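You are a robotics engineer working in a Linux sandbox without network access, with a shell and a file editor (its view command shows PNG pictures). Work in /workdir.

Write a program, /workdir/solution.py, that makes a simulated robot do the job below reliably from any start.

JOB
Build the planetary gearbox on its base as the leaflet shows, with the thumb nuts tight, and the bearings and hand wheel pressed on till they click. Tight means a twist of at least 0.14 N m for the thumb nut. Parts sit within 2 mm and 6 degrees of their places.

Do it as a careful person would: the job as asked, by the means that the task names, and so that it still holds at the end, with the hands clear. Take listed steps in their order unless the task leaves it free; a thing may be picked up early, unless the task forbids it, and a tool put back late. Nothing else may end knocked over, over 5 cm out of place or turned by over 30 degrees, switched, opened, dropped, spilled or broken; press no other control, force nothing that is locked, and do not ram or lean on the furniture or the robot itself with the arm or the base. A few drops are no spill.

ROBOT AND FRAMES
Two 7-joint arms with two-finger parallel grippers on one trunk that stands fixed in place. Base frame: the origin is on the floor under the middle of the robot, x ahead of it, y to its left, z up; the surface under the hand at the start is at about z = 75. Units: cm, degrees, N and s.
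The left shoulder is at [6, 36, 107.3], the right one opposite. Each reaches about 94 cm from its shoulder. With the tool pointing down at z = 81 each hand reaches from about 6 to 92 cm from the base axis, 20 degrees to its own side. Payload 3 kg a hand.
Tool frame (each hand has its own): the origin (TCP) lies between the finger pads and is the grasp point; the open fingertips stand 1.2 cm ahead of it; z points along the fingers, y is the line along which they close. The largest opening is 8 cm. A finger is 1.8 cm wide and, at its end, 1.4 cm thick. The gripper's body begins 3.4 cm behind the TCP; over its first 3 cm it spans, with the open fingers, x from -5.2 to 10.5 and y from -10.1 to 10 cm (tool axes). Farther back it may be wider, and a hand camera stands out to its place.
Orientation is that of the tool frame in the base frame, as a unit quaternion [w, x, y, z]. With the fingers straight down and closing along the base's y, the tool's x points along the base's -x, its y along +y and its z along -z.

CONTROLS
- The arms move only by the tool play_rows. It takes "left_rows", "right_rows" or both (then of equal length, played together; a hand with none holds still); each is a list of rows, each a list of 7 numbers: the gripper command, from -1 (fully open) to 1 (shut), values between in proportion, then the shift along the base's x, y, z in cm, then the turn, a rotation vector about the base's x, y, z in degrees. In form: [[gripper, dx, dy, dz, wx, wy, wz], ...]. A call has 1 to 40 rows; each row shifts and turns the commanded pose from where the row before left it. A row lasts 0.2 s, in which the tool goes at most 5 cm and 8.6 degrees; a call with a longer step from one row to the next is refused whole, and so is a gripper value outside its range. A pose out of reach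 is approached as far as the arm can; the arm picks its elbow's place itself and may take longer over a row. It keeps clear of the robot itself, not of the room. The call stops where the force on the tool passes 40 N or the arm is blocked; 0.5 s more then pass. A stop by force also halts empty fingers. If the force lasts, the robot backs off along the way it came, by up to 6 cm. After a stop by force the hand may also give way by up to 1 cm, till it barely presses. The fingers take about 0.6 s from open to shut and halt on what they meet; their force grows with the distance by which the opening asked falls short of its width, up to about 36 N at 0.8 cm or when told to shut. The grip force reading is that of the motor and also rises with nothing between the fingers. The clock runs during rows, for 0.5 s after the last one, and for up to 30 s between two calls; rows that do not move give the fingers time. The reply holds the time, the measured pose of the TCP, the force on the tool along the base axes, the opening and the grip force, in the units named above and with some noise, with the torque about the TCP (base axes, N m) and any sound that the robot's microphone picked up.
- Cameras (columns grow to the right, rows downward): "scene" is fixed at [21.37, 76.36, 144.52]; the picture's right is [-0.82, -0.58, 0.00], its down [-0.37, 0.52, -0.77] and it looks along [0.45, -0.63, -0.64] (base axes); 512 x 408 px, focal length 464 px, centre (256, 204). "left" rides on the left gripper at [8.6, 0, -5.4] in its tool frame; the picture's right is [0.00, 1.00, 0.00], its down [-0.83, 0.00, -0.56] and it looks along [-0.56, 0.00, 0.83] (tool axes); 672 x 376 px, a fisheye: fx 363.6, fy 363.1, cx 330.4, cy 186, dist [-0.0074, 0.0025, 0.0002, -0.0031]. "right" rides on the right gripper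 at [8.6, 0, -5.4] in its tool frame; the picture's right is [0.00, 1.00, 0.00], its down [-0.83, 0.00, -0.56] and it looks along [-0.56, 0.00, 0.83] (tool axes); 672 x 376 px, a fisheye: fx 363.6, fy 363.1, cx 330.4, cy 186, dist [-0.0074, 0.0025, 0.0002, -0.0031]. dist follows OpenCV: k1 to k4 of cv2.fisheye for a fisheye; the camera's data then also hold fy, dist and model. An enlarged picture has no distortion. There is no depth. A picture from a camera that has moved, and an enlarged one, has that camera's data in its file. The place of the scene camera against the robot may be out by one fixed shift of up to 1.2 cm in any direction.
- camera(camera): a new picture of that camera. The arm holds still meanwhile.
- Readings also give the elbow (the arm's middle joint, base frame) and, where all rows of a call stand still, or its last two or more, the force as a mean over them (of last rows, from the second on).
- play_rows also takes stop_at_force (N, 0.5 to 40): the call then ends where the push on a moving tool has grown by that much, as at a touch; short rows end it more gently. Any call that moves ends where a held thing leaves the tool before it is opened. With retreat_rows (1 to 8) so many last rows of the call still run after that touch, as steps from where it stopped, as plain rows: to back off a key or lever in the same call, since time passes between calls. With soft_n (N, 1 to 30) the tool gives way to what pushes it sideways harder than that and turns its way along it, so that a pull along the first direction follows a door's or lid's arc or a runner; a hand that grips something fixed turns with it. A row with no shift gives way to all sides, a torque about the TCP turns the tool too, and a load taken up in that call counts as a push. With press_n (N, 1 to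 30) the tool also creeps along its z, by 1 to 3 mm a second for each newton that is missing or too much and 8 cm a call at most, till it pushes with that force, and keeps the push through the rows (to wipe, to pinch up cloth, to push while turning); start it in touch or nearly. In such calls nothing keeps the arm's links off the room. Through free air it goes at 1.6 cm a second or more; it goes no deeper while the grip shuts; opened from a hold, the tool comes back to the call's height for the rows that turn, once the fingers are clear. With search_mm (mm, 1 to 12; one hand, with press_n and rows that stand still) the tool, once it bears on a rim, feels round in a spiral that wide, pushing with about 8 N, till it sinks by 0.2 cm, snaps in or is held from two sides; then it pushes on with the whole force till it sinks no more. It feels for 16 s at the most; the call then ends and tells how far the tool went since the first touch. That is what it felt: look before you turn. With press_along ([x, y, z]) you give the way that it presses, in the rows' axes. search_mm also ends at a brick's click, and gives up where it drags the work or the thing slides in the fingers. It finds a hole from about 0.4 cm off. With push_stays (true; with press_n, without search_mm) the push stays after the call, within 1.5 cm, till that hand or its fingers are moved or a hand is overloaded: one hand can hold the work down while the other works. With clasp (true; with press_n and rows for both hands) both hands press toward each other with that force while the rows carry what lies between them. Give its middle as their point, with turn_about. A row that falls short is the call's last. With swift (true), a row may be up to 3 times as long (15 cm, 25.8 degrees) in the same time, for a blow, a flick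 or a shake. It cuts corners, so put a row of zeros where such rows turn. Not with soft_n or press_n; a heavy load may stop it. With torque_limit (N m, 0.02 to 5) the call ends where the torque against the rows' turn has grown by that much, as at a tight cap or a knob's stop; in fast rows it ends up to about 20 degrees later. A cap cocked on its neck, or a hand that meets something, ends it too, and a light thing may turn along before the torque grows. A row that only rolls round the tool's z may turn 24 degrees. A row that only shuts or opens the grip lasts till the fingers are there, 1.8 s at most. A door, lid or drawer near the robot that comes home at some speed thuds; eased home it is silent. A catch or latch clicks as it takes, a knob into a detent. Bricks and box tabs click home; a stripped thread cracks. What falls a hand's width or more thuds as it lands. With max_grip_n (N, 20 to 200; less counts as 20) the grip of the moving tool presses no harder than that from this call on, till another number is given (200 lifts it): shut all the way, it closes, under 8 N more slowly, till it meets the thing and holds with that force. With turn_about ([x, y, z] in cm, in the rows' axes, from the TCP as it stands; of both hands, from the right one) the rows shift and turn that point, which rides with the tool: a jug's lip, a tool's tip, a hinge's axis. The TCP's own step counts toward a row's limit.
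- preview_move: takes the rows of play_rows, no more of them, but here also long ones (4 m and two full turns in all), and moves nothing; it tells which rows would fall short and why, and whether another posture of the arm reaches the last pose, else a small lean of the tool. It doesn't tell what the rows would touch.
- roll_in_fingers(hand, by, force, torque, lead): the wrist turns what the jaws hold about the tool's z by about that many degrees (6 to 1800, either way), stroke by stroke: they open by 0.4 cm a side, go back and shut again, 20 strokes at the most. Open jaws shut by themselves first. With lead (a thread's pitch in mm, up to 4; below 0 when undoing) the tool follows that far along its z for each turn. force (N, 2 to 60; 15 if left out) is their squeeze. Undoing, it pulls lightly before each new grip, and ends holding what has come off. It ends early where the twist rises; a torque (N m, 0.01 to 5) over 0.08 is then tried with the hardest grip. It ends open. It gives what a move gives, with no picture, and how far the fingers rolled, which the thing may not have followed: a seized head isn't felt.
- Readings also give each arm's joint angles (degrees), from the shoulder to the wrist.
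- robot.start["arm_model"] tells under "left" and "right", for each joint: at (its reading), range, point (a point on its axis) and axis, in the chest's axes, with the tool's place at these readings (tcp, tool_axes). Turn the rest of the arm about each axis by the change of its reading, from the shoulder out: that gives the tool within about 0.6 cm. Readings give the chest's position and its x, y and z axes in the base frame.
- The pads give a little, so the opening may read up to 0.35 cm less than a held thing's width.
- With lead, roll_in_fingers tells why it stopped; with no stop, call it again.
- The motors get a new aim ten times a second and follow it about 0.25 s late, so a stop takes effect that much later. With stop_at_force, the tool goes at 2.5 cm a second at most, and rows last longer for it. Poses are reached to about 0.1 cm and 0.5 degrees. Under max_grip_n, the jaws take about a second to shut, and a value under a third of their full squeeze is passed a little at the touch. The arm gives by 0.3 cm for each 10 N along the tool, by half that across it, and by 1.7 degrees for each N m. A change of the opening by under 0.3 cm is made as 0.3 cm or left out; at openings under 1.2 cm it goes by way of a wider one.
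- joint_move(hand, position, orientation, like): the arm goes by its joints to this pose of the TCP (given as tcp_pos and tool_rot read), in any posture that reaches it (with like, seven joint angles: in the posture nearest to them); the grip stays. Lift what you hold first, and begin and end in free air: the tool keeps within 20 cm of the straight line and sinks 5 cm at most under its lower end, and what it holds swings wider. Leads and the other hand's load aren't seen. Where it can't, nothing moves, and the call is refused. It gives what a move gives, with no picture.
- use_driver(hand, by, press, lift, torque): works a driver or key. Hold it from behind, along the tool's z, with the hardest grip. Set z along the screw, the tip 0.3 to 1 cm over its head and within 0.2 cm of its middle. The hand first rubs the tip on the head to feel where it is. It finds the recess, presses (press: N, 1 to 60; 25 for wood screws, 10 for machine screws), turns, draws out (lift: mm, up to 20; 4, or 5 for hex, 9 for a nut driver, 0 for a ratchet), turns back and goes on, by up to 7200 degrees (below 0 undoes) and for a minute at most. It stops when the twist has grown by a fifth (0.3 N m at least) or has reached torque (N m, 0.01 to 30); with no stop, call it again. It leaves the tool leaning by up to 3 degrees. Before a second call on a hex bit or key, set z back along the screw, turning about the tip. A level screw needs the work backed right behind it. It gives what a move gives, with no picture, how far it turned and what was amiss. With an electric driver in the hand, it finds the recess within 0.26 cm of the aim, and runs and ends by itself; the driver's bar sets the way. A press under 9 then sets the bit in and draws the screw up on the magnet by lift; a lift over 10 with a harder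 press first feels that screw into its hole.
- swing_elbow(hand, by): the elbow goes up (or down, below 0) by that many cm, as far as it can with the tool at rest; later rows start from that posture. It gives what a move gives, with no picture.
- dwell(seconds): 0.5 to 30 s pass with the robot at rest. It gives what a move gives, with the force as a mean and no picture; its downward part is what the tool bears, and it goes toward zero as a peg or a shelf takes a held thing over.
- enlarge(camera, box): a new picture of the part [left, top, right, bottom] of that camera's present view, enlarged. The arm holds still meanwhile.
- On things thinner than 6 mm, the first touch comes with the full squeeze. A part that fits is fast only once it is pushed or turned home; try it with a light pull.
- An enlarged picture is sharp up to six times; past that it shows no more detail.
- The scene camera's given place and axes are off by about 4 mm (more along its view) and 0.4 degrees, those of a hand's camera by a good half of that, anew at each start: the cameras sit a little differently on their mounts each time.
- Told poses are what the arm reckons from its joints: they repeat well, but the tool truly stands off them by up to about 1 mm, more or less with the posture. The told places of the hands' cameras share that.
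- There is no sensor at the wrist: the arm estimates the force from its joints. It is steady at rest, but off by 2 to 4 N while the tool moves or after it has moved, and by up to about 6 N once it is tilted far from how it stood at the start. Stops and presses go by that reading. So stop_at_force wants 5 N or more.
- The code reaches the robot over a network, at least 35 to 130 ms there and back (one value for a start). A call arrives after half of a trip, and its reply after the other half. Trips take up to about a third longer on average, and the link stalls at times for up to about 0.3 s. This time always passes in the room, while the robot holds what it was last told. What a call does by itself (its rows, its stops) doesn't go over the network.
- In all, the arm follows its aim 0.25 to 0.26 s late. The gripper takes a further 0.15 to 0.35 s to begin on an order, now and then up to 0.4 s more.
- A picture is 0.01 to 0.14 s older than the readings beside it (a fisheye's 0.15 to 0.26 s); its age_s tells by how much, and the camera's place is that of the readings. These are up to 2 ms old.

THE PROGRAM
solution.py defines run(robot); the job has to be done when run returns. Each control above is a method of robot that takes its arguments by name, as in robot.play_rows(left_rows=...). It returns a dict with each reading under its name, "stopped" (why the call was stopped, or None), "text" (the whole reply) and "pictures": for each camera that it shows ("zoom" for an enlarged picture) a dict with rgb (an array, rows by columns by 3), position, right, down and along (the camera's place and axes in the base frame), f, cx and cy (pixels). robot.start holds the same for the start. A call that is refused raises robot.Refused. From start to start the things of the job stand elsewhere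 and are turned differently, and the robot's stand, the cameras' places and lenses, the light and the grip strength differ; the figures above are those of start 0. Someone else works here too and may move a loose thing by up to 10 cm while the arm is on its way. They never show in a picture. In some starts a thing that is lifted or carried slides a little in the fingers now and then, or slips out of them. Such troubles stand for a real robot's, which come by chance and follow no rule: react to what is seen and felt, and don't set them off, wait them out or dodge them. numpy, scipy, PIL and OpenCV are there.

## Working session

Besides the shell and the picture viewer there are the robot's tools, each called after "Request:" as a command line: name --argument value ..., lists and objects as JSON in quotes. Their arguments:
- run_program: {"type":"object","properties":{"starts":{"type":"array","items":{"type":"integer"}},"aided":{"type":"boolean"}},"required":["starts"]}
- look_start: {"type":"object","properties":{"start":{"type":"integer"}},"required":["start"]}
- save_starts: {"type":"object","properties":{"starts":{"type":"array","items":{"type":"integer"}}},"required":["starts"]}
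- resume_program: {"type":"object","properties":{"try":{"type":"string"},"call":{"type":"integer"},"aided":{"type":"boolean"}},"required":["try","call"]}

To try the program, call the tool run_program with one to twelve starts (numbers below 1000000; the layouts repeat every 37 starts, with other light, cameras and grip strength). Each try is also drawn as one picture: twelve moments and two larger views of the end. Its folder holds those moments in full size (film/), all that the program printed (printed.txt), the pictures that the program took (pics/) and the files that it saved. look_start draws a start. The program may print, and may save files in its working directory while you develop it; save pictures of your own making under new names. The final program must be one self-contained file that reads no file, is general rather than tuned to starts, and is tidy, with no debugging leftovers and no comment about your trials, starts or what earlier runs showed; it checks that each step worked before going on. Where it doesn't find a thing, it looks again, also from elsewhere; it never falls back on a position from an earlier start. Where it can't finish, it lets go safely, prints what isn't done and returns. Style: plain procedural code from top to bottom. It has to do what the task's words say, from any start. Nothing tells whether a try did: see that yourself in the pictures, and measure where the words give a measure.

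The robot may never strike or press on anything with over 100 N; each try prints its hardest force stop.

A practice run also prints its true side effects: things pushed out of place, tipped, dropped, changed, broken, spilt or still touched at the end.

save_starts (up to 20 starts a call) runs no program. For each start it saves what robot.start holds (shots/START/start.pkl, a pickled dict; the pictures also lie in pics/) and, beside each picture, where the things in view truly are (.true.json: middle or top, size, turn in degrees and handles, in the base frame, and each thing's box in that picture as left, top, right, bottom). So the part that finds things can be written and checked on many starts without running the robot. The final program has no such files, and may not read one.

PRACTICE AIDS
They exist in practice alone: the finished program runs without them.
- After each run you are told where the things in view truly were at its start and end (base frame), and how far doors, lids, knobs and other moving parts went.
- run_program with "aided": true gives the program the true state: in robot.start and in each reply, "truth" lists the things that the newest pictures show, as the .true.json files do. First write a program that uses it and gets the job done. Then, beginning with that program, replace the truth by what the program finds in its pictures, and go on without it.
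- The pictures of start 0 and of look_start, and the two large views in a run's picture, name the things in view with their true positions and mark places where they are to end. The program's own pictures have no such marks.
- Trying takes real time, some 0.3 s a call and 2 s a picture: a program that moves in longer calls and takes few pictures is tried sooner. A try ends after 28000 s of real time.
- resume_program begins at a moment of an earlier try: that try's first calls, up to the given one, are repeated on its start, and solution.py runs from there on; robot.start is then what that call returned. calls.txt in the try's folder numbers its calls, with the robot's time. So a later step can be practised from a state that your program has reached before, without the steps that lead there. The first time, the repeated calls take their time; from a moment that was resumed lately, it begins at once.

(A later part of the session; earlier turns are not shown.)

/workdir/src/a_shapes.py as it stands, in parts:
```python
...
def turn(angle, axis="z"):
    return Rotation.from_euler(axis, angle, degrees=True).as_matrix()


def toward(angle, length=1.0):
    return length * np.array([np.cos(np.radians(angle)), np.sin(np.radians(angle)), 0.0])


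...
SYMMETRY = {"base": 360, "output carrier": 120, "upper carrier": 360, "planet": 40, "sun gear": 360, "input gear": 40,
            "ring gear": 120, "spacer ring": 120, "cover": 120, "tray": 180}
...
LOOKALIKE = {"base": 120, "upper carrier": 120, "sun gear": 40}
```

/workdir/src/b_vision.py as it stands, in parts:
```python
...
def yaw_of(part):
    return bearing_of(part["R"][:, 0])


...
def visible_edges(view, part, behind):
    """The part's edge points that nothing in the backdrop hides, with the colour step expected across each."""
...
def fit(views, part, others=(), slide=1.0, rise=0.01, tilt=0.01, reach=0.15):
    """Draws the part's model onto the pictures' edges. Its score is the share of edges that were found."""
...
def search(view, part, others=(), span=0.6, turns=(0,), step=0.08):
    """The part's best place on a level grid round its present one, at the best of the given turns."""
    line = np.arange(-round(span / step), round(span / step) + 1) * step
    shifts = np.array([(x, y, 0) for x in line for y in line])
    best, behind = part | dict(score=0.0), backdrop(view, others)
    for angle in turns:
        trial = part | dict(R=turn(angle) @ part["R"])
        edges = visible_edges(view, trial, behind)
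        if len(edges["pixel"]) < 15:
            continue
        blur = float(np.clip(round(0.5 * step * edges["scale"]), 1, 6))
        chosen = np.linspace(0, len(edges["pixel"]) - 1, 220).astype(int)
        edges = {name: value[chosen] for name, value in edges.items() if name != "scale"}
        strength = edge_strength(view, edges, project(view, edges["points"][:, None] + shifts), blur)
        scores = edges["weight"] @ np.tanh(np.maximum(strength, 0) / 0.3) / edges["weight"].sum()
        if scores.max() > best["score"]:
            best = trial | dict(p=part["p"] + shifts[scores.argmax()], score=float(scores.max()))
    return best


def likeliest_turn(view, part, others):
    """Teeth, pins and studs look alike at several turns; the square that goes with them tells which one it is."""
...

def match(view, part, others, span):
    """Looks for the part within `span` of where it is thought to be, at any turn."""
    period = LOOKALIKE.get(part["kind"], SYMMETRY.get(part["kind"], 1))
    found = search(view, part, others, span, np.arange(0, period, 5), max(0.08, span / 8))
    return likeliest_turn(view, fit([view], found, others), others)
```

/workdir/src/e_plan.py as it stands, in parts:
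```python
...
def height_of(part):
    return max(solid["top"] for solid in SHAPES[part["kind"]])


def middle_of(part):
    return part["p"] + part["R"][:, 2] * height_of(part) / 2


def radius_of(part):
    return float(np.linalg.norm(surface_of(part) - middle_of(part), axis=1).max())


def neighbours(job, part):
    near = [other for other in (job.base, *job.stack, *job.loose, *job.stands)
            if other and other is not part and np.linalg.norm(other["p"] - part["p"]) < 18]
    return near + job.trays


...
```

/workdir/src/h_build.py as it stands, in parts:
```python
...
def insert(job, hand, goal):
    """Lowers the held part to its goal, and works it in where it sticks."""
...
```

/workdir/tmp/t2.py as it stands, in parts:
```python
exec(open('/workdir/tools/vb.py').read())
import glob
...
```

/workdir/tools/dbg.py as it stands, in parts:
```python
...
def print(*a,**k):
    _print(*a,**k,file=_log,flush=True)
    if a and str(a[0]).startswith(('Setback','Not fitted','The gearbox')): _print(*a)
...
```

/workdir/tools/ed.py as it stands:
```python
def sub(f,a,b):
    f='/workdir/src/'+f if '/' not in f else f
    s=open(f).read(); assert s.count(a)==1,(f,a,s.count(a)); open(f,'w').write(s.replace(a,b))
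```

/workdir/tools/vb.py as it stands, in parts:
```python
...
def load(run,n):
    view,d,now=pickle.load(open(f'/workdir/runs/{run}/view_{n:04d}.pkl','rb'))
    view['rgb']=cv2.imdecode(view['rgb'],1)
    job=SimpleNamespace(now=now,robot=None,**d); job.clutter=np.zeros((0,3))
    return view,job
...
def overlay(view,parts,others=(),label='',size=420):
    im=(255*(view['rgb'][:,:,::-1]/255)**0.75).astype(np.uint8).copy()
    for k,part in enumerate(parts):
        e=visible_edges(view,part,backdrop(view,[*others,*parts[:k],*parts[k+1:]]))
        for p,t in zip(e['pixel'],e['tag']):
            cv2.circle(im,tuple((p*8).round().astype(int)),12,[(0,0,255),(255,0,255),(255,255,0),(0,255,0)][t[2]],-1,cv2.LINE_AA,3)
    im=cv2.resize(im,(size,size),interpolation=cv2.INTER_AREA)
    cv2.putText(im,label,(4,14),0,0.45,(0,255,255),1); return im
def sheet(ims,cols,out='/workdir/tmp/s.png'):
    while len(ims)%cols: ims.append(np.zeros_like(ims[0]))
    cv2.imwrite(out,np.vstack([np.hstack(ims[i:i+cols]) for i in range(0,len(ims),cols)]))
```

View /workdir/tmp/s.png

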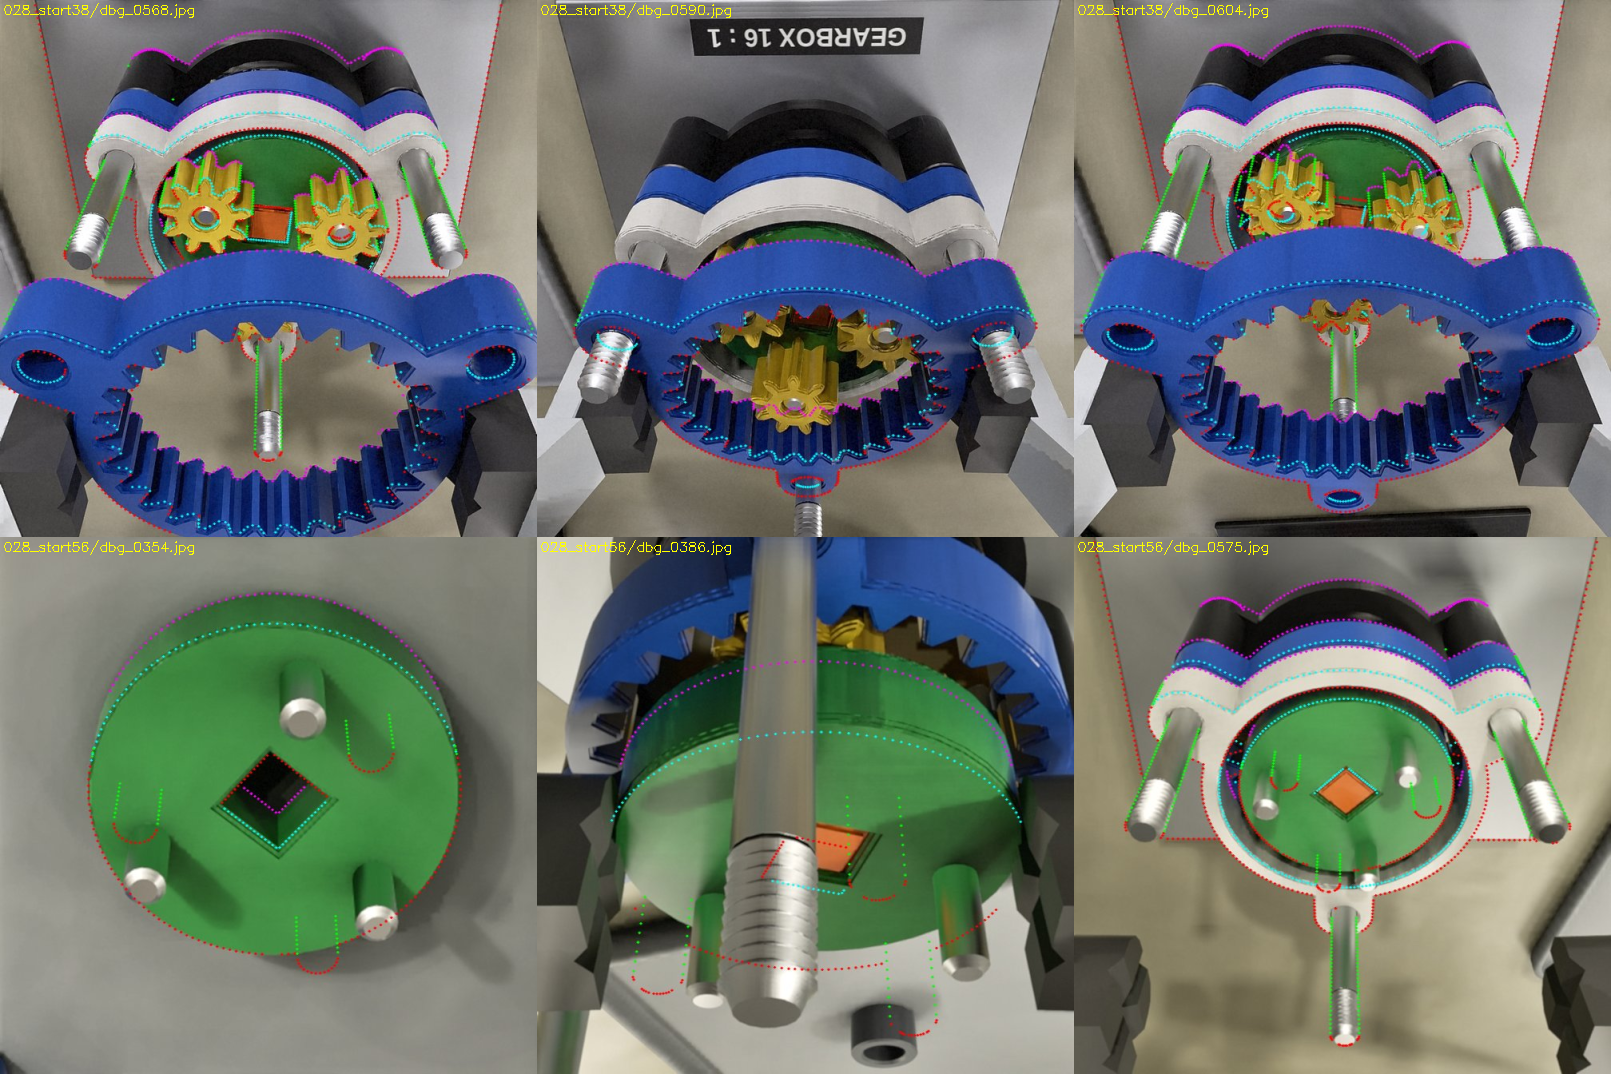

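```bash
cd /workdir && cat > tmp/st.py <<'E'
import re,glob,numpy as np,collections
wrap=lambda a,p:(a+p/2)%p-p/2
S=collections.defaultdict(list)
for f in sorted(glob.glob('runs/02[68]_start*/log.txt')):
    L=open(f).read().split('\n'); step=None; top=None; out=[]
    for l in L:
        m=re.match(r'  (located|held) ([a-z ]+) \[.* s ([\d.]+)',l)
        if m and 'start56' not in f: S[m[1],m[2]].append(float(m[3]))
        m=re.match(r'  SEAT ([a-z ]+) r .* s ([\d.]+)',l)
        if m and 'start56' not in f and float(m[2])>0.3: S['seat',m[1]].append(float(m[2]))
        m=re.match(r'=== call \d+ STEP (\d+)',l)
        if m: step=int(m[1]); wig=0; stop=0
        if l.startswith('      ') and 'pla r' in l: top=l
        if 'wiggled' in l: wig+=1
        if step in(5,12) and ('inserted' in l or 'did not go in' in l):
            P=re.findall(r'pla r ([\d.]+) a ([-\d.]+) h [\d.]+ yaw ([-\d.]+)',top)[-3:]
            out.append('%s[%s w%d%s]'%(step,' '.join('%+.0f'%wrap(float(y)+2*float(a),40) for r,a,y in P),wig,'' if 'inserted' in l else ' FAIL'))
    print(f.split('/')[1][4:],*out)
for k in sorted(S): print(k,len(S[k]),np.percentile(S[k],[0,5,50]).round(2))
E
python3 tmp/st.py
```

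```text
start0 5[+3 +8 +4 w0] 12[-8 +8 +3 w0]
start10 5[-2 +4 -2 w0] 12[-5 +7 +3 w0]
start13 5[+0 -2 -2 w0] 12[+4 -7 -3 w0]
start14 5[+5 +8 +1 w0] 12[+12 -2 -12 w0]
start15 5[-6 -1 -0 w0] 12[-6 +10 +4 w0]
start16 5[+2 +3 -1 w0] 12[+11 -4 -8 w0]
start17 5[+8 +6 +4 w0] 12[+3 +3 -10 w0]
start18 5[+3 +14 +5 w0] 12[+9 -2 -2 w0]
start19 5[+0 -6 -5 w0] 12[-4 -4 +4 w0]
start4 5[+6 -1 -0 w0] 12[+2 -2 +6 w0]
start6 5[+4 +0 -0 w0] 12[+7 -7 +2 w0]
start9 5[+6 +4 +2 w0] 12[-11 +12 +6 w0]
start38 5[+1 +2 -3 w0] 12[-2 +6 -10 w3 FAIL] 12[-2 -2 -10 w2]
start39 5[-1 -3 -2 w0] 12[+4 +4 -4 w0]
start40 5[-5 -4 -8 w0]
start42 5[-2 +1 +0 w0]
start43 5[-4 +2 -2 w0] 12[-1 +3 -4 w0]
start44 5[-2 -2 +1 w0] 12[-2 +7 +3 w0]
start45 5[+4 +4 +4 w0] 12[-2 +1 -0 w0]
start47 5[+3 +5 +0 w0] 12[+0 +2 -1 w0]
start48 5[+4 -1 -0 w0] 12[+3 -4 +6 w1]
start49 5[-10 -20 -13 w3 FAIL] 5[-10 -13 +7 w1] 12[+6 +7 -13 w3 FAIL] 12[+0 +2 -2 w3 FAIL] 12[+0 +0 -2 w3]
start53 5[-0 +6 +2 w0] 12[+4 -1 +7 w0]
start56 5[-7 -5 -2 w0]
('held', 'bearing') 159 [0.67 0.79 0.91]
('held', 'cover') 95 [0.72 0.77 0.85]
('held', 'hand wheel') 87 [0.61 0.7  0.9 ]
('held', 'input gear') 77 [0.74 0.79 0.85]
('held', 'output carrier') 76 [0.81 0.83 0.9 ]
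('held', 'planet') 420 [0.71 0.83 0.91]
('held', 'ring gear') 185 [0.68 0.77 0.86]
('held', 'spacer ring') 67 [0.64 0.7  0.8 ]
('held', 'sun gear') 69 [0.79 0.81 0.88]
('held', 'thumb nut') 225 [0.63 0.73 0.87]
('held', 'upper carrier') 84 [0.57 0.62 0.8 ]
('located', 'bearing') 109 [0.8  0.85 0.95]
('located', 'cover') 74 [0.8  0.85 0.91]
('located', 'hand wheel') 64 [0.64 0.75 0.88]
('located', 'input gear') 56 [0.88 0.9  0.96]
('located', 'output carrier') 50 [0.88 0.89 0.93]
('located', 'planet') 288 [0.9  0.95 0.98]
('located', 'ring gear') 109 [0.88 0.88 0.92]
('located', 'spacer ring') 42 [0.88 0.92 0.95]
('located', 'sun gear') 46 [0.83 0.84 0.9 ]
('located', 'thumb nut') 162 [0.62 0.73 0.88]
('located', 'upper carrier') 64 [0.72 0.77 0.84]
('seat', 'bearing') 88 [0.79 0.9  0.99]
('seat', 'cover') 21 [0.8  0.82 0.87]
('seat', 'hand wheel') 42 [0.79 0.82 0.88]
('seat', 'input gear') 21 [0.81 0.82 0.88]
('seat', 'output carrier') 23 [0.83 0.85 0.9 ]
('seat', 'planet') 132 [0.78 0.83 0.91]
('seat', 'ring gear') 44 [0.81 0.82 0.88]
('seat', 'spacer ring') 21 [0.65 0.65 0.69]
('seat', 'sun gear') 23 [0.73 0.74 0.83]
('seat', 'thumb nut') 127 [0.71 0.75 0.81]
('seat', 'upper carrier') 21 [0.71 0.72 0.81]
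```

```bash
cd /workdir && python3 - <<'E'
import sys; sys.path.insert(0,'/workdir/tools')
from ed import sub
sub('b_vision.py','''        trial = part | dict(R=turn(angle) @ part["R"])
        edges = visible_edges(view, trial, behind)''','''        trial = part | dict(R=part["R"] @ turn(angle))
        edges = visible_edges(view, trial, behind)''')
sub('b_vision.py','''def match(view, part, others, span):
    """Looks for the part within `span` of where it is thought to be, at any turn."""
    period = LOOKALIKE.get(part["kind"], SYMMETRY.get(part["kind"], 1))
    found = search(view, part, others, span, np.arange(0, period, 5), max(0.08, span / 8))
    return likeliest_turn(view, fit([view], found, others), others)
''','''def all_turns(part, step):
    return np.arange(0, LOOKALIKE.get(part["kind"], SYMMETRY.get(part["kind"], 1)), step)


def match(view, part, others, span):
    """Looks for the part within `span` of where it is thought to be, at any turn."""
    found = search(view, part, others, span, all_turns(part, 5), max(0.08, span / 8))
    return likeliest_turn(view, fit([view], found, others), others)


def match_askew(view, part, others):
    """The part as it shows if it leans on something or lies on top of it."""
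    middle, trials = middle_of(part), []
    ray = (view["eye"] - middle) / (view["eye"][2] - middle[2])
    for tilt, heading in [(10, a) for a in range(0, 360, 90)] + [(24, a) for a in range(0, 360, 45)]:
        axes = Rotation.from_rotvec(toward(heading, tilt), degrees=True).as_matrix()
        place = middle + ray * radius_of(part) * np.sin(np.radians(tilt)) - axes[:, 2] * height_of(part) / 2
        found = search(view, part | dict(p=place, R=axes), others, 0.9, all_turns(part, 8), 0.15)
        trials.append(fit([view], found, others, rise=0.5, tilt=8, reach=0.3))
    return fit([view], match(view, max(trials, key=score_of), others, 0.1), others, rise=0.3, tilt=4)
''')
E
cat > tmp/t3.py <<'E'
exec(open('/workdir/tools/vb.py').read())
import time
ims=[]
for run,ns in (('028_start40',(387,409,431,496,518,539)),('028_start42',(436,457,478,499,520,542))):
    for n in ns:
        view,job=load(run,n); part=[p for p in job.loose if p['kind']=='upper carrier'][0]; others=neighbours(job,part)
        t=time.time(); lv=match(view,part,others,0.9); t1=time.time()-t
        s=match_askew(view,lv,others)
        print(run,n,'level %.2f'%lv['score'],lv['p'].round(2),'askew %.2f'%s['score'],middle_of(s).round(2),np.degrees(s['R'][:2,2]).round(1),'%.0f'%yaw_of(s),'%.1f %.1f s'%(t1,time.time()-t))
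        ims.append(overlay(view,[s],others,f'{n} {s["score"]:.2f}',size=260))
sheet(ims,6)
E
python3 tmp/t3.py
```

```text
028_start40 387 level 0.32 [ 63.34 -17.44  75.4 ] askew 0.84 [ 63.09 -17.56  77.01] [11.  11.5] -83 0.8 5.4 s
028_start40 409 level 0.24 [ 63.45 -17.57  75.4 ] askew 0.83 [ 63.12 -17.59  77.02] [11.1 11.5] -83 1.1 7.2 s
028_start40 431 level 0.24 [ 63.31 -17.41  75.4 ] askew 0.82 [ 63.12 -17.58  77.03] [11.2 11.4] -83 1.2 6.2 s
028_start40 496 level 0.30 [ 63.36 -17.44  75.4 ] askew 0.84 [ 63.12 -17.57  77.01] [11.1 11.6] -83 0.8 6.8 s
028_start40 518 level 0.23 [ 63.29 -17.42  75.4 ] askew 0.82 [ 63.11 -17.58  77.04] [11.2 11.4] -83 1.2 6.8 s
028_start40 539 level 0.24 [ 63.3  -17.41  75.4 ] askew 0.83 [ 63.1  -17.57  77.03] [11.2 11.4] -83 0.8 4.6 s
028_start42 436 level 0.37 [76.99 -2.32 75.  ] askew 0.79 [76.98 -2.45 76.56] [ -1.7 -15.7] 89 0.9 5.7 s
028_start42 457 level 0.37 [77.04 -2.31 75.  ] askew 0.79 [77.   -2.46 76.53] [ -1.7 -15.7] 89 1.2 7.7 s
028_start42 478 level 0.29 [76.82 -1.91 75.  ] askew 0.81 [76.99 -2.42 76.6 ] [ -1.7 -16.4] 89 1.0 5.9 s
028_start42 499 level 0.34 [77.05 -2.32 75.  ] askew 0.77 [76.98 -2.47 76.53] [ -1.7 -15.9] 89 1.1 7.3 s
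028_start42 520 level 0.35 [77.05 -2.31 75.  ] askew 0.78 [76.99 -2.45 76.54] [ -1.7 -15.6] 89 1.4 6.9 s
028_start42 542 level 0.35 [77.01 -2.31 75.  ] askew 0.81 [77.   -2.46 76.52] [ -1.7 -15.5] 89 1.0 6.6 s
```

```bash
cd /workdir && ls src tools && wc -l src/*.py && cat src/a_shapes.py src/b_vision.py
```

```text
src:
a_shapes.py
b_vision.py
c_detect.py
d_arm.py
e_plan.py
f_survey.py
g_handle.py
h_build.py

tools:
dbg.py
dev.py
drop.py
e1.py
e2.py
e3.py
e4.py
e5.py
e6.py
e7.py
e8.py
e9.py
ed.py
fg.py
go.py
go6.py
h0.py
hs.py
lib0.py
m1.py
m2.py
mk.sh
mock.py
n1.py
n2.py
n3.py
n4.py
rect.py
rs.sh
sheet.py
sum.sh
t1.py
td.py
tf.py
tm.py
tp.py
tp2.py
tq.py
truth.py
tt.py
vb.py
vh.py
vs.py
  116 src/a_shapes.py
  241 src/b_vision.py
  155 src/c_detect.py
  211 src/d_arm.py
  157 src/e_plan.py
  119 src/f_survey.py
  188 src/g_handle.py
  395 src/h_build.py
 1582 total
from types import SimpleNamespace

import cv2
import numpy as np
from scipy.spatial.transform import Rotation

TABLE, TRAY = 75.0, 75.4
STUD_RING, PIN_RING = 3.6, 1.62
THIRDS = (0.0, 120.0, 240.0)
UP = np.array([0.0, 0.0, 1.0])
PAINTS = {"ground": (112, 112, 104), "steel": (130, 130, 127), "black": (25, 25, 24), "white": (180, 180, 168),
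          "yellow": (200, 170, 40), "orange": (175, 70, 18), "red": (160, 20, 25), "blue": (35, 70, 165),
          "green": (40, 115, 45), "teal": (20, 110, 105), "purple": (75, 35, 135), "brass": (170, 120, 35),
          "rubber": (25, 25, 24)}
PAINT_NUMBER = {name: i for i, name in enumerate(PAINTS)}


def turn(angle, axis="z"):
    return Rotation.from_euler(axis, angle, degrees=True).as_matrix()


def toward(angle, length=1.0):
    return length * np.array([np.cos(np.radians(angle)), np.sin(np.radians(angle)), 0.0])


def bearing_of(vector):
    return float(np.degrees(np.arctan2(vector[1], vector[0])))


def wrap(angle, period=360.0):
    return (angle + period / 2) % period - period / 2


def circle(radius, centre=(0, 0), corners=48):
    a = np.arange(corners) * 2 * np.pi / corners
    return np.stack([centre[0] + radius * np.cos(a), centre[1] + radius * np.sin(a)], 1)


def rectangle(x, y, centre=(0, 0)):
    return np.array([[x, -y], [x, y], [-x, y], [-x, -y]]) / 2 + centre


def rosette(half, count):
    """An outline of `count` like sectors; `half` gives the upper half of the one on the x axis."""
    half = np.array(half, float)
    sector = np.vstack([half[::-1] * [1, -1], half])
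    return np.vstack([sector @ turn(360 * i / count)[:2, :2].T for i in range(count)])


def prism(outline, foot, top, paint, holes=(), chamfer=0.0, marks="tfcl", relief=0.0):
    """An upright solid. marks: which edges to trust (top, foot, crease, limb)."""
    loops = [outline] + [hole[::-1] for hole in holes]
    points, normals = [], []
    for loop in loops:
        side = np.roll(loop, -1, 0) - loop
        length = np.linalg.norm(side, axis=1)
        ends = np.cumsum(length)
        count = max(20, int(ends[-1] / (0.05 + ends[-1] / 400)))
        along = (np.arange(count) + 0.5) * ends[-1] / count
        k = np.searchsorted(ends, along)
        unit = side[k] / length[k, None]
        points.append(loop[k] + unit * (along - ends[k] + length[k])[:, None])
        normals.append(unit[:, ::-1] * [1, -1])
    return dict(loops=loops, points=points, normals=normals, foot=foot, top=top, paint=PAINT_NUMBER[paint],
                chamfer=chamfer, marks=marks, relief=relief)


def lugged(radius=2.98, lug=0.7):
    cap = [(STUD_RING + lug * np.cos(a), lug * np.sin(a)) for a in np.radians(np.arange(7.5, 90, 15))]
    arc = [(radius * np.cos(a), radius * np.sin(a)) for a in np.linspace(np.arcsin(lug / radius), np.radians(57.5), 10)]
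    return rosette(cap + arc, 3)


def posts(ring, radius, foot, top, paint, chamfer=0.0, marks="tl"):
    return [prism(circle(radius, toward(a, ring), 24), foot, top, paint, (), chamfer, marks) for a in THIRDS]


GEAR = rosette([(0.95, 0.058), (0.869, 0.098), (0.788, 0.131), (0.707, 0.138), (0.607, 0.13), (0.592, 0.18)], 9)
RING_TEETH = rosette([(2.625, 0.07), (2.495, 0.118), (2.36, 0.17), (2.3, 0.19)], 27)
LUG_HOLES = [circle(0.325, toward(a, STUD_RING), 24) for a in THIRDS]
SHAPES = {
    "base": [prism(rectangle(10.95, 11.95), 0, 0.8, "steel", (), 0.04, "tc"),
             prism(lugged(), 0.8, 1.38, "black", marks="tfl"),
             prism(circle(2.4), 1.38, 1.9, "black", [circle(1.52)], 0.03, "tcl"),
             *posts(STUD_RING, 0.69, 0.8, 3.3, "black", marks="tfl"), *posts(STUD_RING, 0.293, 3.3, 8.87, "steel", 0.1)],
    "bearing": [prism(circle(1.5), 0, 0.9, "steel", [circle(1.257)], 0.03, "tfc", 0.03),
                prism(circle(0.782), 0, 0.9, "steel", [circle(0.495)], 0.03, "tc"),
                prism(circle(1.257), 0, 0.85, "rubber", [circle(0.782)], marks="")],
    "output carrier": [prism(circle(0.48), 0, 0.9, "white", marks=""),
                       prism(circle(2.25, corners=64), 0.9, 1.89, "white", (), 0.06),
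                       *posts(PIN_RING, 0.25, 1.89, 2.98, "steel", 0.08)],
    "upper carrier": [prism(circle(2.25, corners=64), 0, 1.02, "green", [rectangle(0.94, 0.94)], 0.1, relief=0.04),
                      *posts(PIN_RING, 0.25, 1.02, 2.08, "steel", 0.08)],
    "planet": [prism(GEAR, 0, 1.21, "yellow", [circle(0.262, corners=24)], 0.11, relief=0.04)],
    "sun gear": [prism(GEAR, 0, 1.27, "orange", (), 0.1, relief=0.04),
                 prism(rectangle(0.89, 0.89), 1.27, 2.28, "orange", (), 0.11)],
    "input gear": [prism(GEAR, 0, 1.2, "red", (), 0.1, relief=0.04),
                   prism(circle(0.48), 1.2, 4.1, "red", (), 0.1, "tl")],
    "ring gear": [prism(lugged(), 0, 1.2, "blue", [RING_TEETH] + LUG_HOLES, 0.1, relief=0.04)],
    "spacer ring": [prism(lugged(), 0, 1.12, "white", [circle(2.626, corners=64)] + LUG_HOLES, 0.07, relief=0.04)],
    "cover": [prism(lugged(), 0, 1.02, "teal", [circle(1.51)] + LUG_HOLES, 0.1, relief=0.04),
              prism(circle(1.51), 0, 0.46, "teal", [circle(0.64)], marks="t")],
    "thumb nut": [prism(circle(1.067), 0, 1.4, "black", [circle(0.473)], 0.03, "tfl"),
                  prism(circle(0.473), 0, 1.4, "brass", [circle(0.33)], marks="tc")],
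    "hand wheel": [prism(circle(1.48), 0, 1.77, "purple", (), 0.03)],
    "tray": [prism(rectangle(20.4, 33.5), 0, 1.0, "steel", [rectangle(19.6, 32.7)], marks="t")],
    "stand": [prism(circle(0.7), 0, 0.9, "steel")],
    "finger": [prism(rectangle(1.9, 1.5, (0, 0.71)), -0.03, 1.9, "black", marks=""),
               prism(rectangle(2.1, 2.2, (0, 1.35)), 1.9, 3.0, "black", marks=""),
               prism(rectangle(2.3, 2.2, (0, 2.1)), 3.0, 4.6, "white", marks="")],
}
SYMMETRY = {"base": 360, "output carrier": 120, "upper carrier": 360, "planet": 40, "sun gear": 360, "input gear": 40,
            "ring gear": 120, "spacer ring": 120, "cover": 120, "tray": 180}
# For the gears: the turns from which a fit is tried again.
TOOTH_TURNS = {"planet": (10, -10, 20), "input gear": (10, -10, 20), "sun gear": (90, 180, 270, 10, -10, 20)}
LOOKALIKE = {"base": 120, "upper carrier": 120, "sun gear": 40}


CHROMA_AXES = np.array([[1, -1, 0], [1, 1, -2]]) / np.array([[2 ** 0.5], [6 ** 0.5]])
PAINT_CHROMA = np.array([CHROMA_AXES @ c / (np.mean(c) + 20) for c in PAINTS.values()])


def thing(kind, place, yaw=0.0):
    """A part's pose: p is the middle of its underside, R its axes."""
    return dict(kind=kind, p=np.array(place, float), R=turn(yaw))


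def yaw_of(part):
    return bearing_of(part["R"][:, 0])


def score_of(part):
    return part["score"]


def project(view, points):
    q = (points - view["eye"]) @ view["axes"].T
    return q[..., :2] / np.maximum(q[..., 2:], 0.5) * view["f"] + view["centre"]


def gradients(view, blur):
    """Gradients of brightness and two colour channels, each relative to the local brightness."""
    if blur not in view["gradients"]:
        rgb = view["rgb"].astype(np.float32)
        level = cv2.GaussianBlur(rgb.mean(2), (0, 0), 4 + blur) + 20
        channels = cv2.GaussianBlur(rgb @ np.vstack([[1 / 3] * 3, CHROMA_AXES]).T.astype(np.float32), (0, 0), blur)
        gain = 2.5 * (blur + 0.7) / 8 / level[..., None]
        view["gradients"][blur] = [cv2.Sobel(channels, cv2.CV_32F, 1 - i, i) * gain for i in (0, 1)]
    return view["gradients"][blur]


def render(view, parts):
    """Per pixel: the height of the nearest surface, its paint, and the number of its part (0: none)."""
    slices = []
    for number, part in enumerate(parts, 1):
        for solid in SHAPES[part["kind"]]:
            flat = np.vstack(solid["loops"]) @ part["R"][:, :2].T + part["p"]
            cuts = np.cumsum([len(loop) for loop in solid["loops"]])[:-1]
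            heights = np.linspace(solid["foot"], solid["top"], int((solid["top"] - solid["foot"]) / 0.07) + 2)
            pixels = project(view, flat + heights[:, None, None] * part["R"][:, 2])
            pixels = np.clip(pixels * 8, -1e5, 1e5).round().astype(np.int32)
            for z, loops in zip(heights, pixels):
                slices.append((part["p"][2] + z, solid["paint"], number, np.split(loops, cuts)))
    slices.sort(key=lambda s: s[0])
    index = np.zeros(view["rgb"].shape[:2], np.int32)
    for i, s in enumerate(slices, 1):
        cv2.fillPoly(index, s[3], i, shift=3)
    return index, np.array([(0, 0, 0)] + [s[:3] for s in slices])


def outline_points(view, part):
    """Points on the part's edges as this view would see them, with each edge's way and its outward way."""
    eye = (view["eye"] - part["p"]) @ part["R"]
    found = []
    for number, solid in enumerate(SHAPES[part["kind"]]):
        c = solid["chamfer"]
        for loop, (p, n) in enumerate(zip(solid["points"], solid["normals"])):
            facing = ((eye[:2] - p) * n).sum(1)
            flat = (-facing > eye[2] - solid["top"]) * 1.0
            p, n = np.pad(p, ((0, 0), (0, 1))), np.pad(n, ((0, 0), (0, 1)))
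            way = np.cross(UP, n)
            edges = {"t": (facing < 0, p - c * n * flat[:, None] + np.outer(solid["top"] - c + c * flat, UP), n + UP / 2),
                     "c": (facing > 0, p + (solid["top"] - c) * UP, n),
                     "f": (facing > 0, p + (solid["foot"] + solid["relief"]) * UP, n - UP / 2)}
            for mark, (chosen, points, outward) in edges.items():
                if mark in solid["marks"]:
                    tag = np.tile([number, loop, "tfcl".index(mark)], (chosen.sum(), 1))
                    found.append(np.hstack([points[chosen], way[chosen], outward[chosen], tag]))
            if "l" in solid["marks"] and loop == 0:
                heights = np.arange(solid["foot"] + 0.12, solid["top"] - c - 0.03, 0.1)
                for i in np.flatnonzero(facing * np.roll(facing, -1) < 0):
                    j = (i + 1) % len(p)
                    side = np.cross(UP, eye - p[i])
                    side *= np.sign(side @ (n[i] + n[j])) / np.linalg.norm(side)
                    at = p[i] if (p[i] - p[j]) @ side > 0 else p[j]
                    found.append(np.hstack([at + np.outer(heights, UP), np.tile([*UP, *side, number, 0, 3], (len(heights), 1))]))
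    found = np.vstack(found)
    return found[:, :3] @ part["R"].T + part["p"], found[:, 3:6] @ part["R"].T, found[:, 6:9] @ part["R"].T, found[:, 9:].astype(int)


def backdrop(view, others):
    return render(view, [*others, *view["fingers"]])


def visible_edges(view, part, behind):
    """The part's edge points that nothing in the backdrop hides, with the colour step expected across each."""
    points, way, outward, tag = outline_points(view, part)
    pixel = project(view, points)
    along = project(view, points + 0.01 * way) - pixel
    normal = along[:, ::-1] * [1, -1] / (np.linalg.norm(along, axis=1, keepdims=True) + 1e-9)
    normal *= np.where(((project(view, points + 0.01 * outward) - pixel) * normal).sum(1) < 0, -1, 1)[:, None]
    scale = view["f"] / np.linalg.norm(part["p"] - view["eye"])
    size = np.array(view["rgb"].shape[1::-1])
    beside = np.clip(pixel + normal * (1.5 + 0.05 * scale) * [[[-1]], [[1]]], 0, size - 1).round().astype(int)
    own, rest = [table[index[beside[..., 1], beside[..., 0]]] for index, table in (render(view, [part]), behind)]
    inner, outer = np.where(own[..., :1] >= rest[..., :1], own, rest * [1, 1, 0])
    level = (points - part["p"]) @ part["R"][:, 2] + part["p"][2]
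    crease = tag[:, 2] == 2
    seen = (inner[:, 2] == 1) & (inner[:, 0] < level + np.where(tag[:, 2] % 2, 0.45, 0.15))
    seen &= (outer[:, 0] < level + np.where(crease, 0.1, 0.02)) & (pixel > 4).all(1) & (pixel < size - 5).all(1)
    colour = PAINT_CHROMA[outer[:, 1].astype(int)] - PAINT_CHROMA[inner[:, 1].astype(int)]
    amount = np.linalg.norm(colour, axis=1, keepdims=True)
    colour = np.where(amount > 0.3, colour / (amount + 1e-9), 0)
    slope = np.stack([((project(view, points + d) - pixel) * normal).sum(1) for d in 1e-3 * np.eye(3)], 1) * 1e3
    weight = np.where(crease & (amount[:, 0] <= 0.3) & (inner[:, 1] == outer[:, 1]), 0.35, 1.0)
    edges = dict(points=points, pixel=pixel, normal=normal, colour=colour, slope=slope, weight=weight, tag=tag, outward=outward)
    return {name: value[seen] for name, value in edges.items()} | {"scale": scale}


def edge_strength(view, edges, pixels, blur):
    """How strongly the picture shows each edge at the given pixels (points by trials by 2)."""
    g, h = [cv2.remap(slope, pixels.astype(np.float32), None, cv2.INTER_LINEAR) for slope in gradients(view, blur)]
    nx, ny = edges["normal"].T[:, :, None, None].astype(np.float32)
    colour = edges["colour"].astype(np.float32)
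    across, along = [np.where(colour.any(1)[:, None], np.einsum("ptc,pc->pt", step[..., 1:], colour),
                              np.sqrt(np.einsum("ptc,ptc->pt", step, step))) for step in (g * nx + h * ny, h * nx - g * ny)]
    return across - 0.5 * np.abs(along)


def measure_edges(view, edges, reach):
    """For each edge point: how far along its normal the picture's edge lies (pixels), and a weight."""
    span = max(3.0, reach * edges["scale"])
    trials = np.linspace(-span, span, 2 * int(min(span, 20)) + 3)
    strength = edge_strength(view, edges, edges["pixel"][:, None] + trials[:, None] * edges["normal"][:, None],
                             1.2 if span < 25 else 2.5)
    peak = (strength[:, 1:-1] >= strength[:, :-2]) & (strength[:, 1:-1] > strength[:, 2:])
    k = 1 + np.argmax(peak * strength[:, 1:-1] * (1 - 0.6 * (trials[1:-1] / span) ** 2), 1)
    a, b, c = [strength[np.arange(len(k)), k + i] for i in (-1, 0, 1)]
    offset = trials[k] + np.clip((a - c) / (2 * (a - 2 * b + c) - 1e-9), -0.5, 0.5) * (trials[1] - trials[0])
    return offset, edges["weight"] * peak.any(1) * np.clip((b - 0.04) / 0.25, 0, 1)


def robust_solve(rows, offsets, weights, width, spread, drift):
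    """Least squares that ignores offsets far beyond `width`; the unknowns stay about `spread` from -drift."""
    x = np.zeros(rows.shape[1])
    stiffness = 1 / np.array(spread, float) ** 2
    for factor in (4, 2, 1.4, 1, 1, 1):
        w = weights / (1 + ((offsets - rows @ x) / (factor * width)) ** 2) ** 2 / width ** 2 / 8
        x = np.linalg.solve(rows.T @ (rows * w[:, None]) + np.diag(stiffness), rows.T @ (w * offsets) - stiffness * drift)
    return x


def pose_rows(edges, part):
    return np.hstack([edges["slope"], np.cross(edges["points"] - part["p"], edges["slope"]) * np.pi / 180])


def moved(part, step):
    return part | dict(p=part["p"] + step[:3], R=Rotation.from_rotvec(step[3:], degrees=True).as_matrix() @ part["R"])


def fit(views, part, others=(), slide=1.0, rise=0.01, tilt=0.01, reach=0.15):
    """Draws the part's model onto the pictures' edges. Its score is the share of edges that were found."""
    drift = np.zeros(6)
    spread = [slide, slide, rise, tilt, tilt, 20 if part["kind"] in SYMMETRY else 0.01]
    backdrops = [backdrop(view, others) for view in views]
    for reach in (reach, reach * 0.7, 0.08, 0.06, 0.05):
        table = []
        for view, behind in zip(views, backdrops):
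            edges = visible_edges(view, part, behind)
            if len(edges["pixel"]) >= 15:
                offsets, weights = measure_edges(view, edges, reach)
                lengths = np.column_stack([pose_rows(edges, part), offsets, np.ones_like(offsets)]) / edges["scale"]
                table.append(np.column_stack([lengths, weights, edges["weight"]]))
        if not table:
            return part | dict(score=0.0)
        table = np.vstack(table)
        rows, (offsets, pixel, weights, trust) = table[:, :6], table[:, 6:].T
        step = robust_solve(rows, offsets, weights, np.maximum(reach / 3, 0.8 * pixel), spread, drift)
        part, drift = moved(part, step), drift + step
    near = np.abs(offsets - rows @ step) < np.maximum(0.03, 1.2 * pixel)
    return part | dict(score=float((np.minimum(2 * weights, trust) * near).sum() / trust.sum()))


def best_fit(view, part, others, shifts, **freedom):
    """Teeth offer false fits, so a fit that does not convince is tried again from the given shifts and other turns."""
    best = part | dict(score=0.0)
    for angle in (0, *TOOTH_TURNS.get(part["kind"], ())):
        for shift in shifts:
            if best["score"] < 0.8:
                trial = fit([view], moved(part, np.array([*shift, 0, 0, angle])), others, **freedom)
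                best = trial if trial["score"] > best["score"] + 0.04 else best
    return best


def convincing(seen):
    return seen["score"] > (0.7 if seen["kind"] in TOOTH_TURNS else 0.55)


def search(view, part, others=(), span=0.6, turns=(0,), step=0.08):
    """The part's best place on a level grid round its present one, at the best of the given turns."""
    line = np.arange(-round(span / step), round(span / step) + 1) * step
    shifts = np.array([(x, y, 0) for x in line for y in line])
    best, behind = part | dict(score=0.0), backdrop(view, others)
    for angle in turns:
        trial = part | dict(R=part["R"] @ turn(angle))
        edges = visible_edges(view, trial, behind)
        if len(edges["pixel"]) < 15:
            continue
        blur = float(np.clip(round(0.5 * step * edges["scale"]), 1, 6))
        chosen = np.linspace(0, len(edges["pixel"]) - 1, 220).astype(int)
        edges = {name: value[chosen] for name, value in edges.items() if name != "scale"}
        strength = edge_strength(view, edges, project(view, edges["points"][:, None] + shifts), blur)
        scores = edges["weight"] @ np.tanh(np.maximum(strength, 0) / 0.3) / edges["weight"].sum()
        if scores.max() > best["score"]:
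            best = trial | dict(p=part["p"] + shifts[scores.argmax()], score=float(scores.max()))
    return best


def likeliest_turn(view, part, others):
    """Teeth, pins and studs look alike at several turns; the square that goes with them tells which one it is."""
    if part["kind"] not in LOOKALIKE:
        return part
    trials = [part | dict(R=part["R"] @ turn(angle)) for angle in range(0, 360, LOOKALIKE[part["kind"]])]
    best = max(trials, key=lambda trial: search(view, trial, others, 0, step=0.03)["score"])
    return fit([view], best, others, reach=0.1)


def all_turns(part, step):
    return np.arange(0, LOOKALIKE.get(part["kind"], SYMMETRY.get(part["kind"], 1)), step)


def match(view, part, others, span):
    """Looks for the part within `span` of where it is thought to be, at any turn."""
    found = search(view, part, others, span, all_turns(part, 5), max(0.08, span / 8))
    return likeliest_turn(view, fit([view], found, others), others)


def match_askew(view, part, others):
    """The part as it shows if it leans on something or lies on top of it."""
    middle, trials = middle_of(part), []
    ray = (view["eye"] - middle) / (view["eye"][2] - middle[2])
    for tilt, heading in [(10, a) for a in range(0, 360, 90)] + [(24, a) for a in range(0, 360, 45)]:
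        axes = Rotation.from_rotvec(toward(heading, tilt), degrees=True).as_matrix()
        place = middle + ray * radius_of(part) * np.sin(np.radians(tilt)) - axes[:, 2] * height_of(part) / 2
        found = search(view, part | dict(p=place, R=axes), others, 0.9, all_turns(part, 8), 0.15)
        trials.append(fit([view], found, others, rise=0.5, tilt=8, reach=0.3))
    return fit([view], match(view, max(trials, key=score_of), others, 0.1), others, rise=0.3, tilt=4)
```

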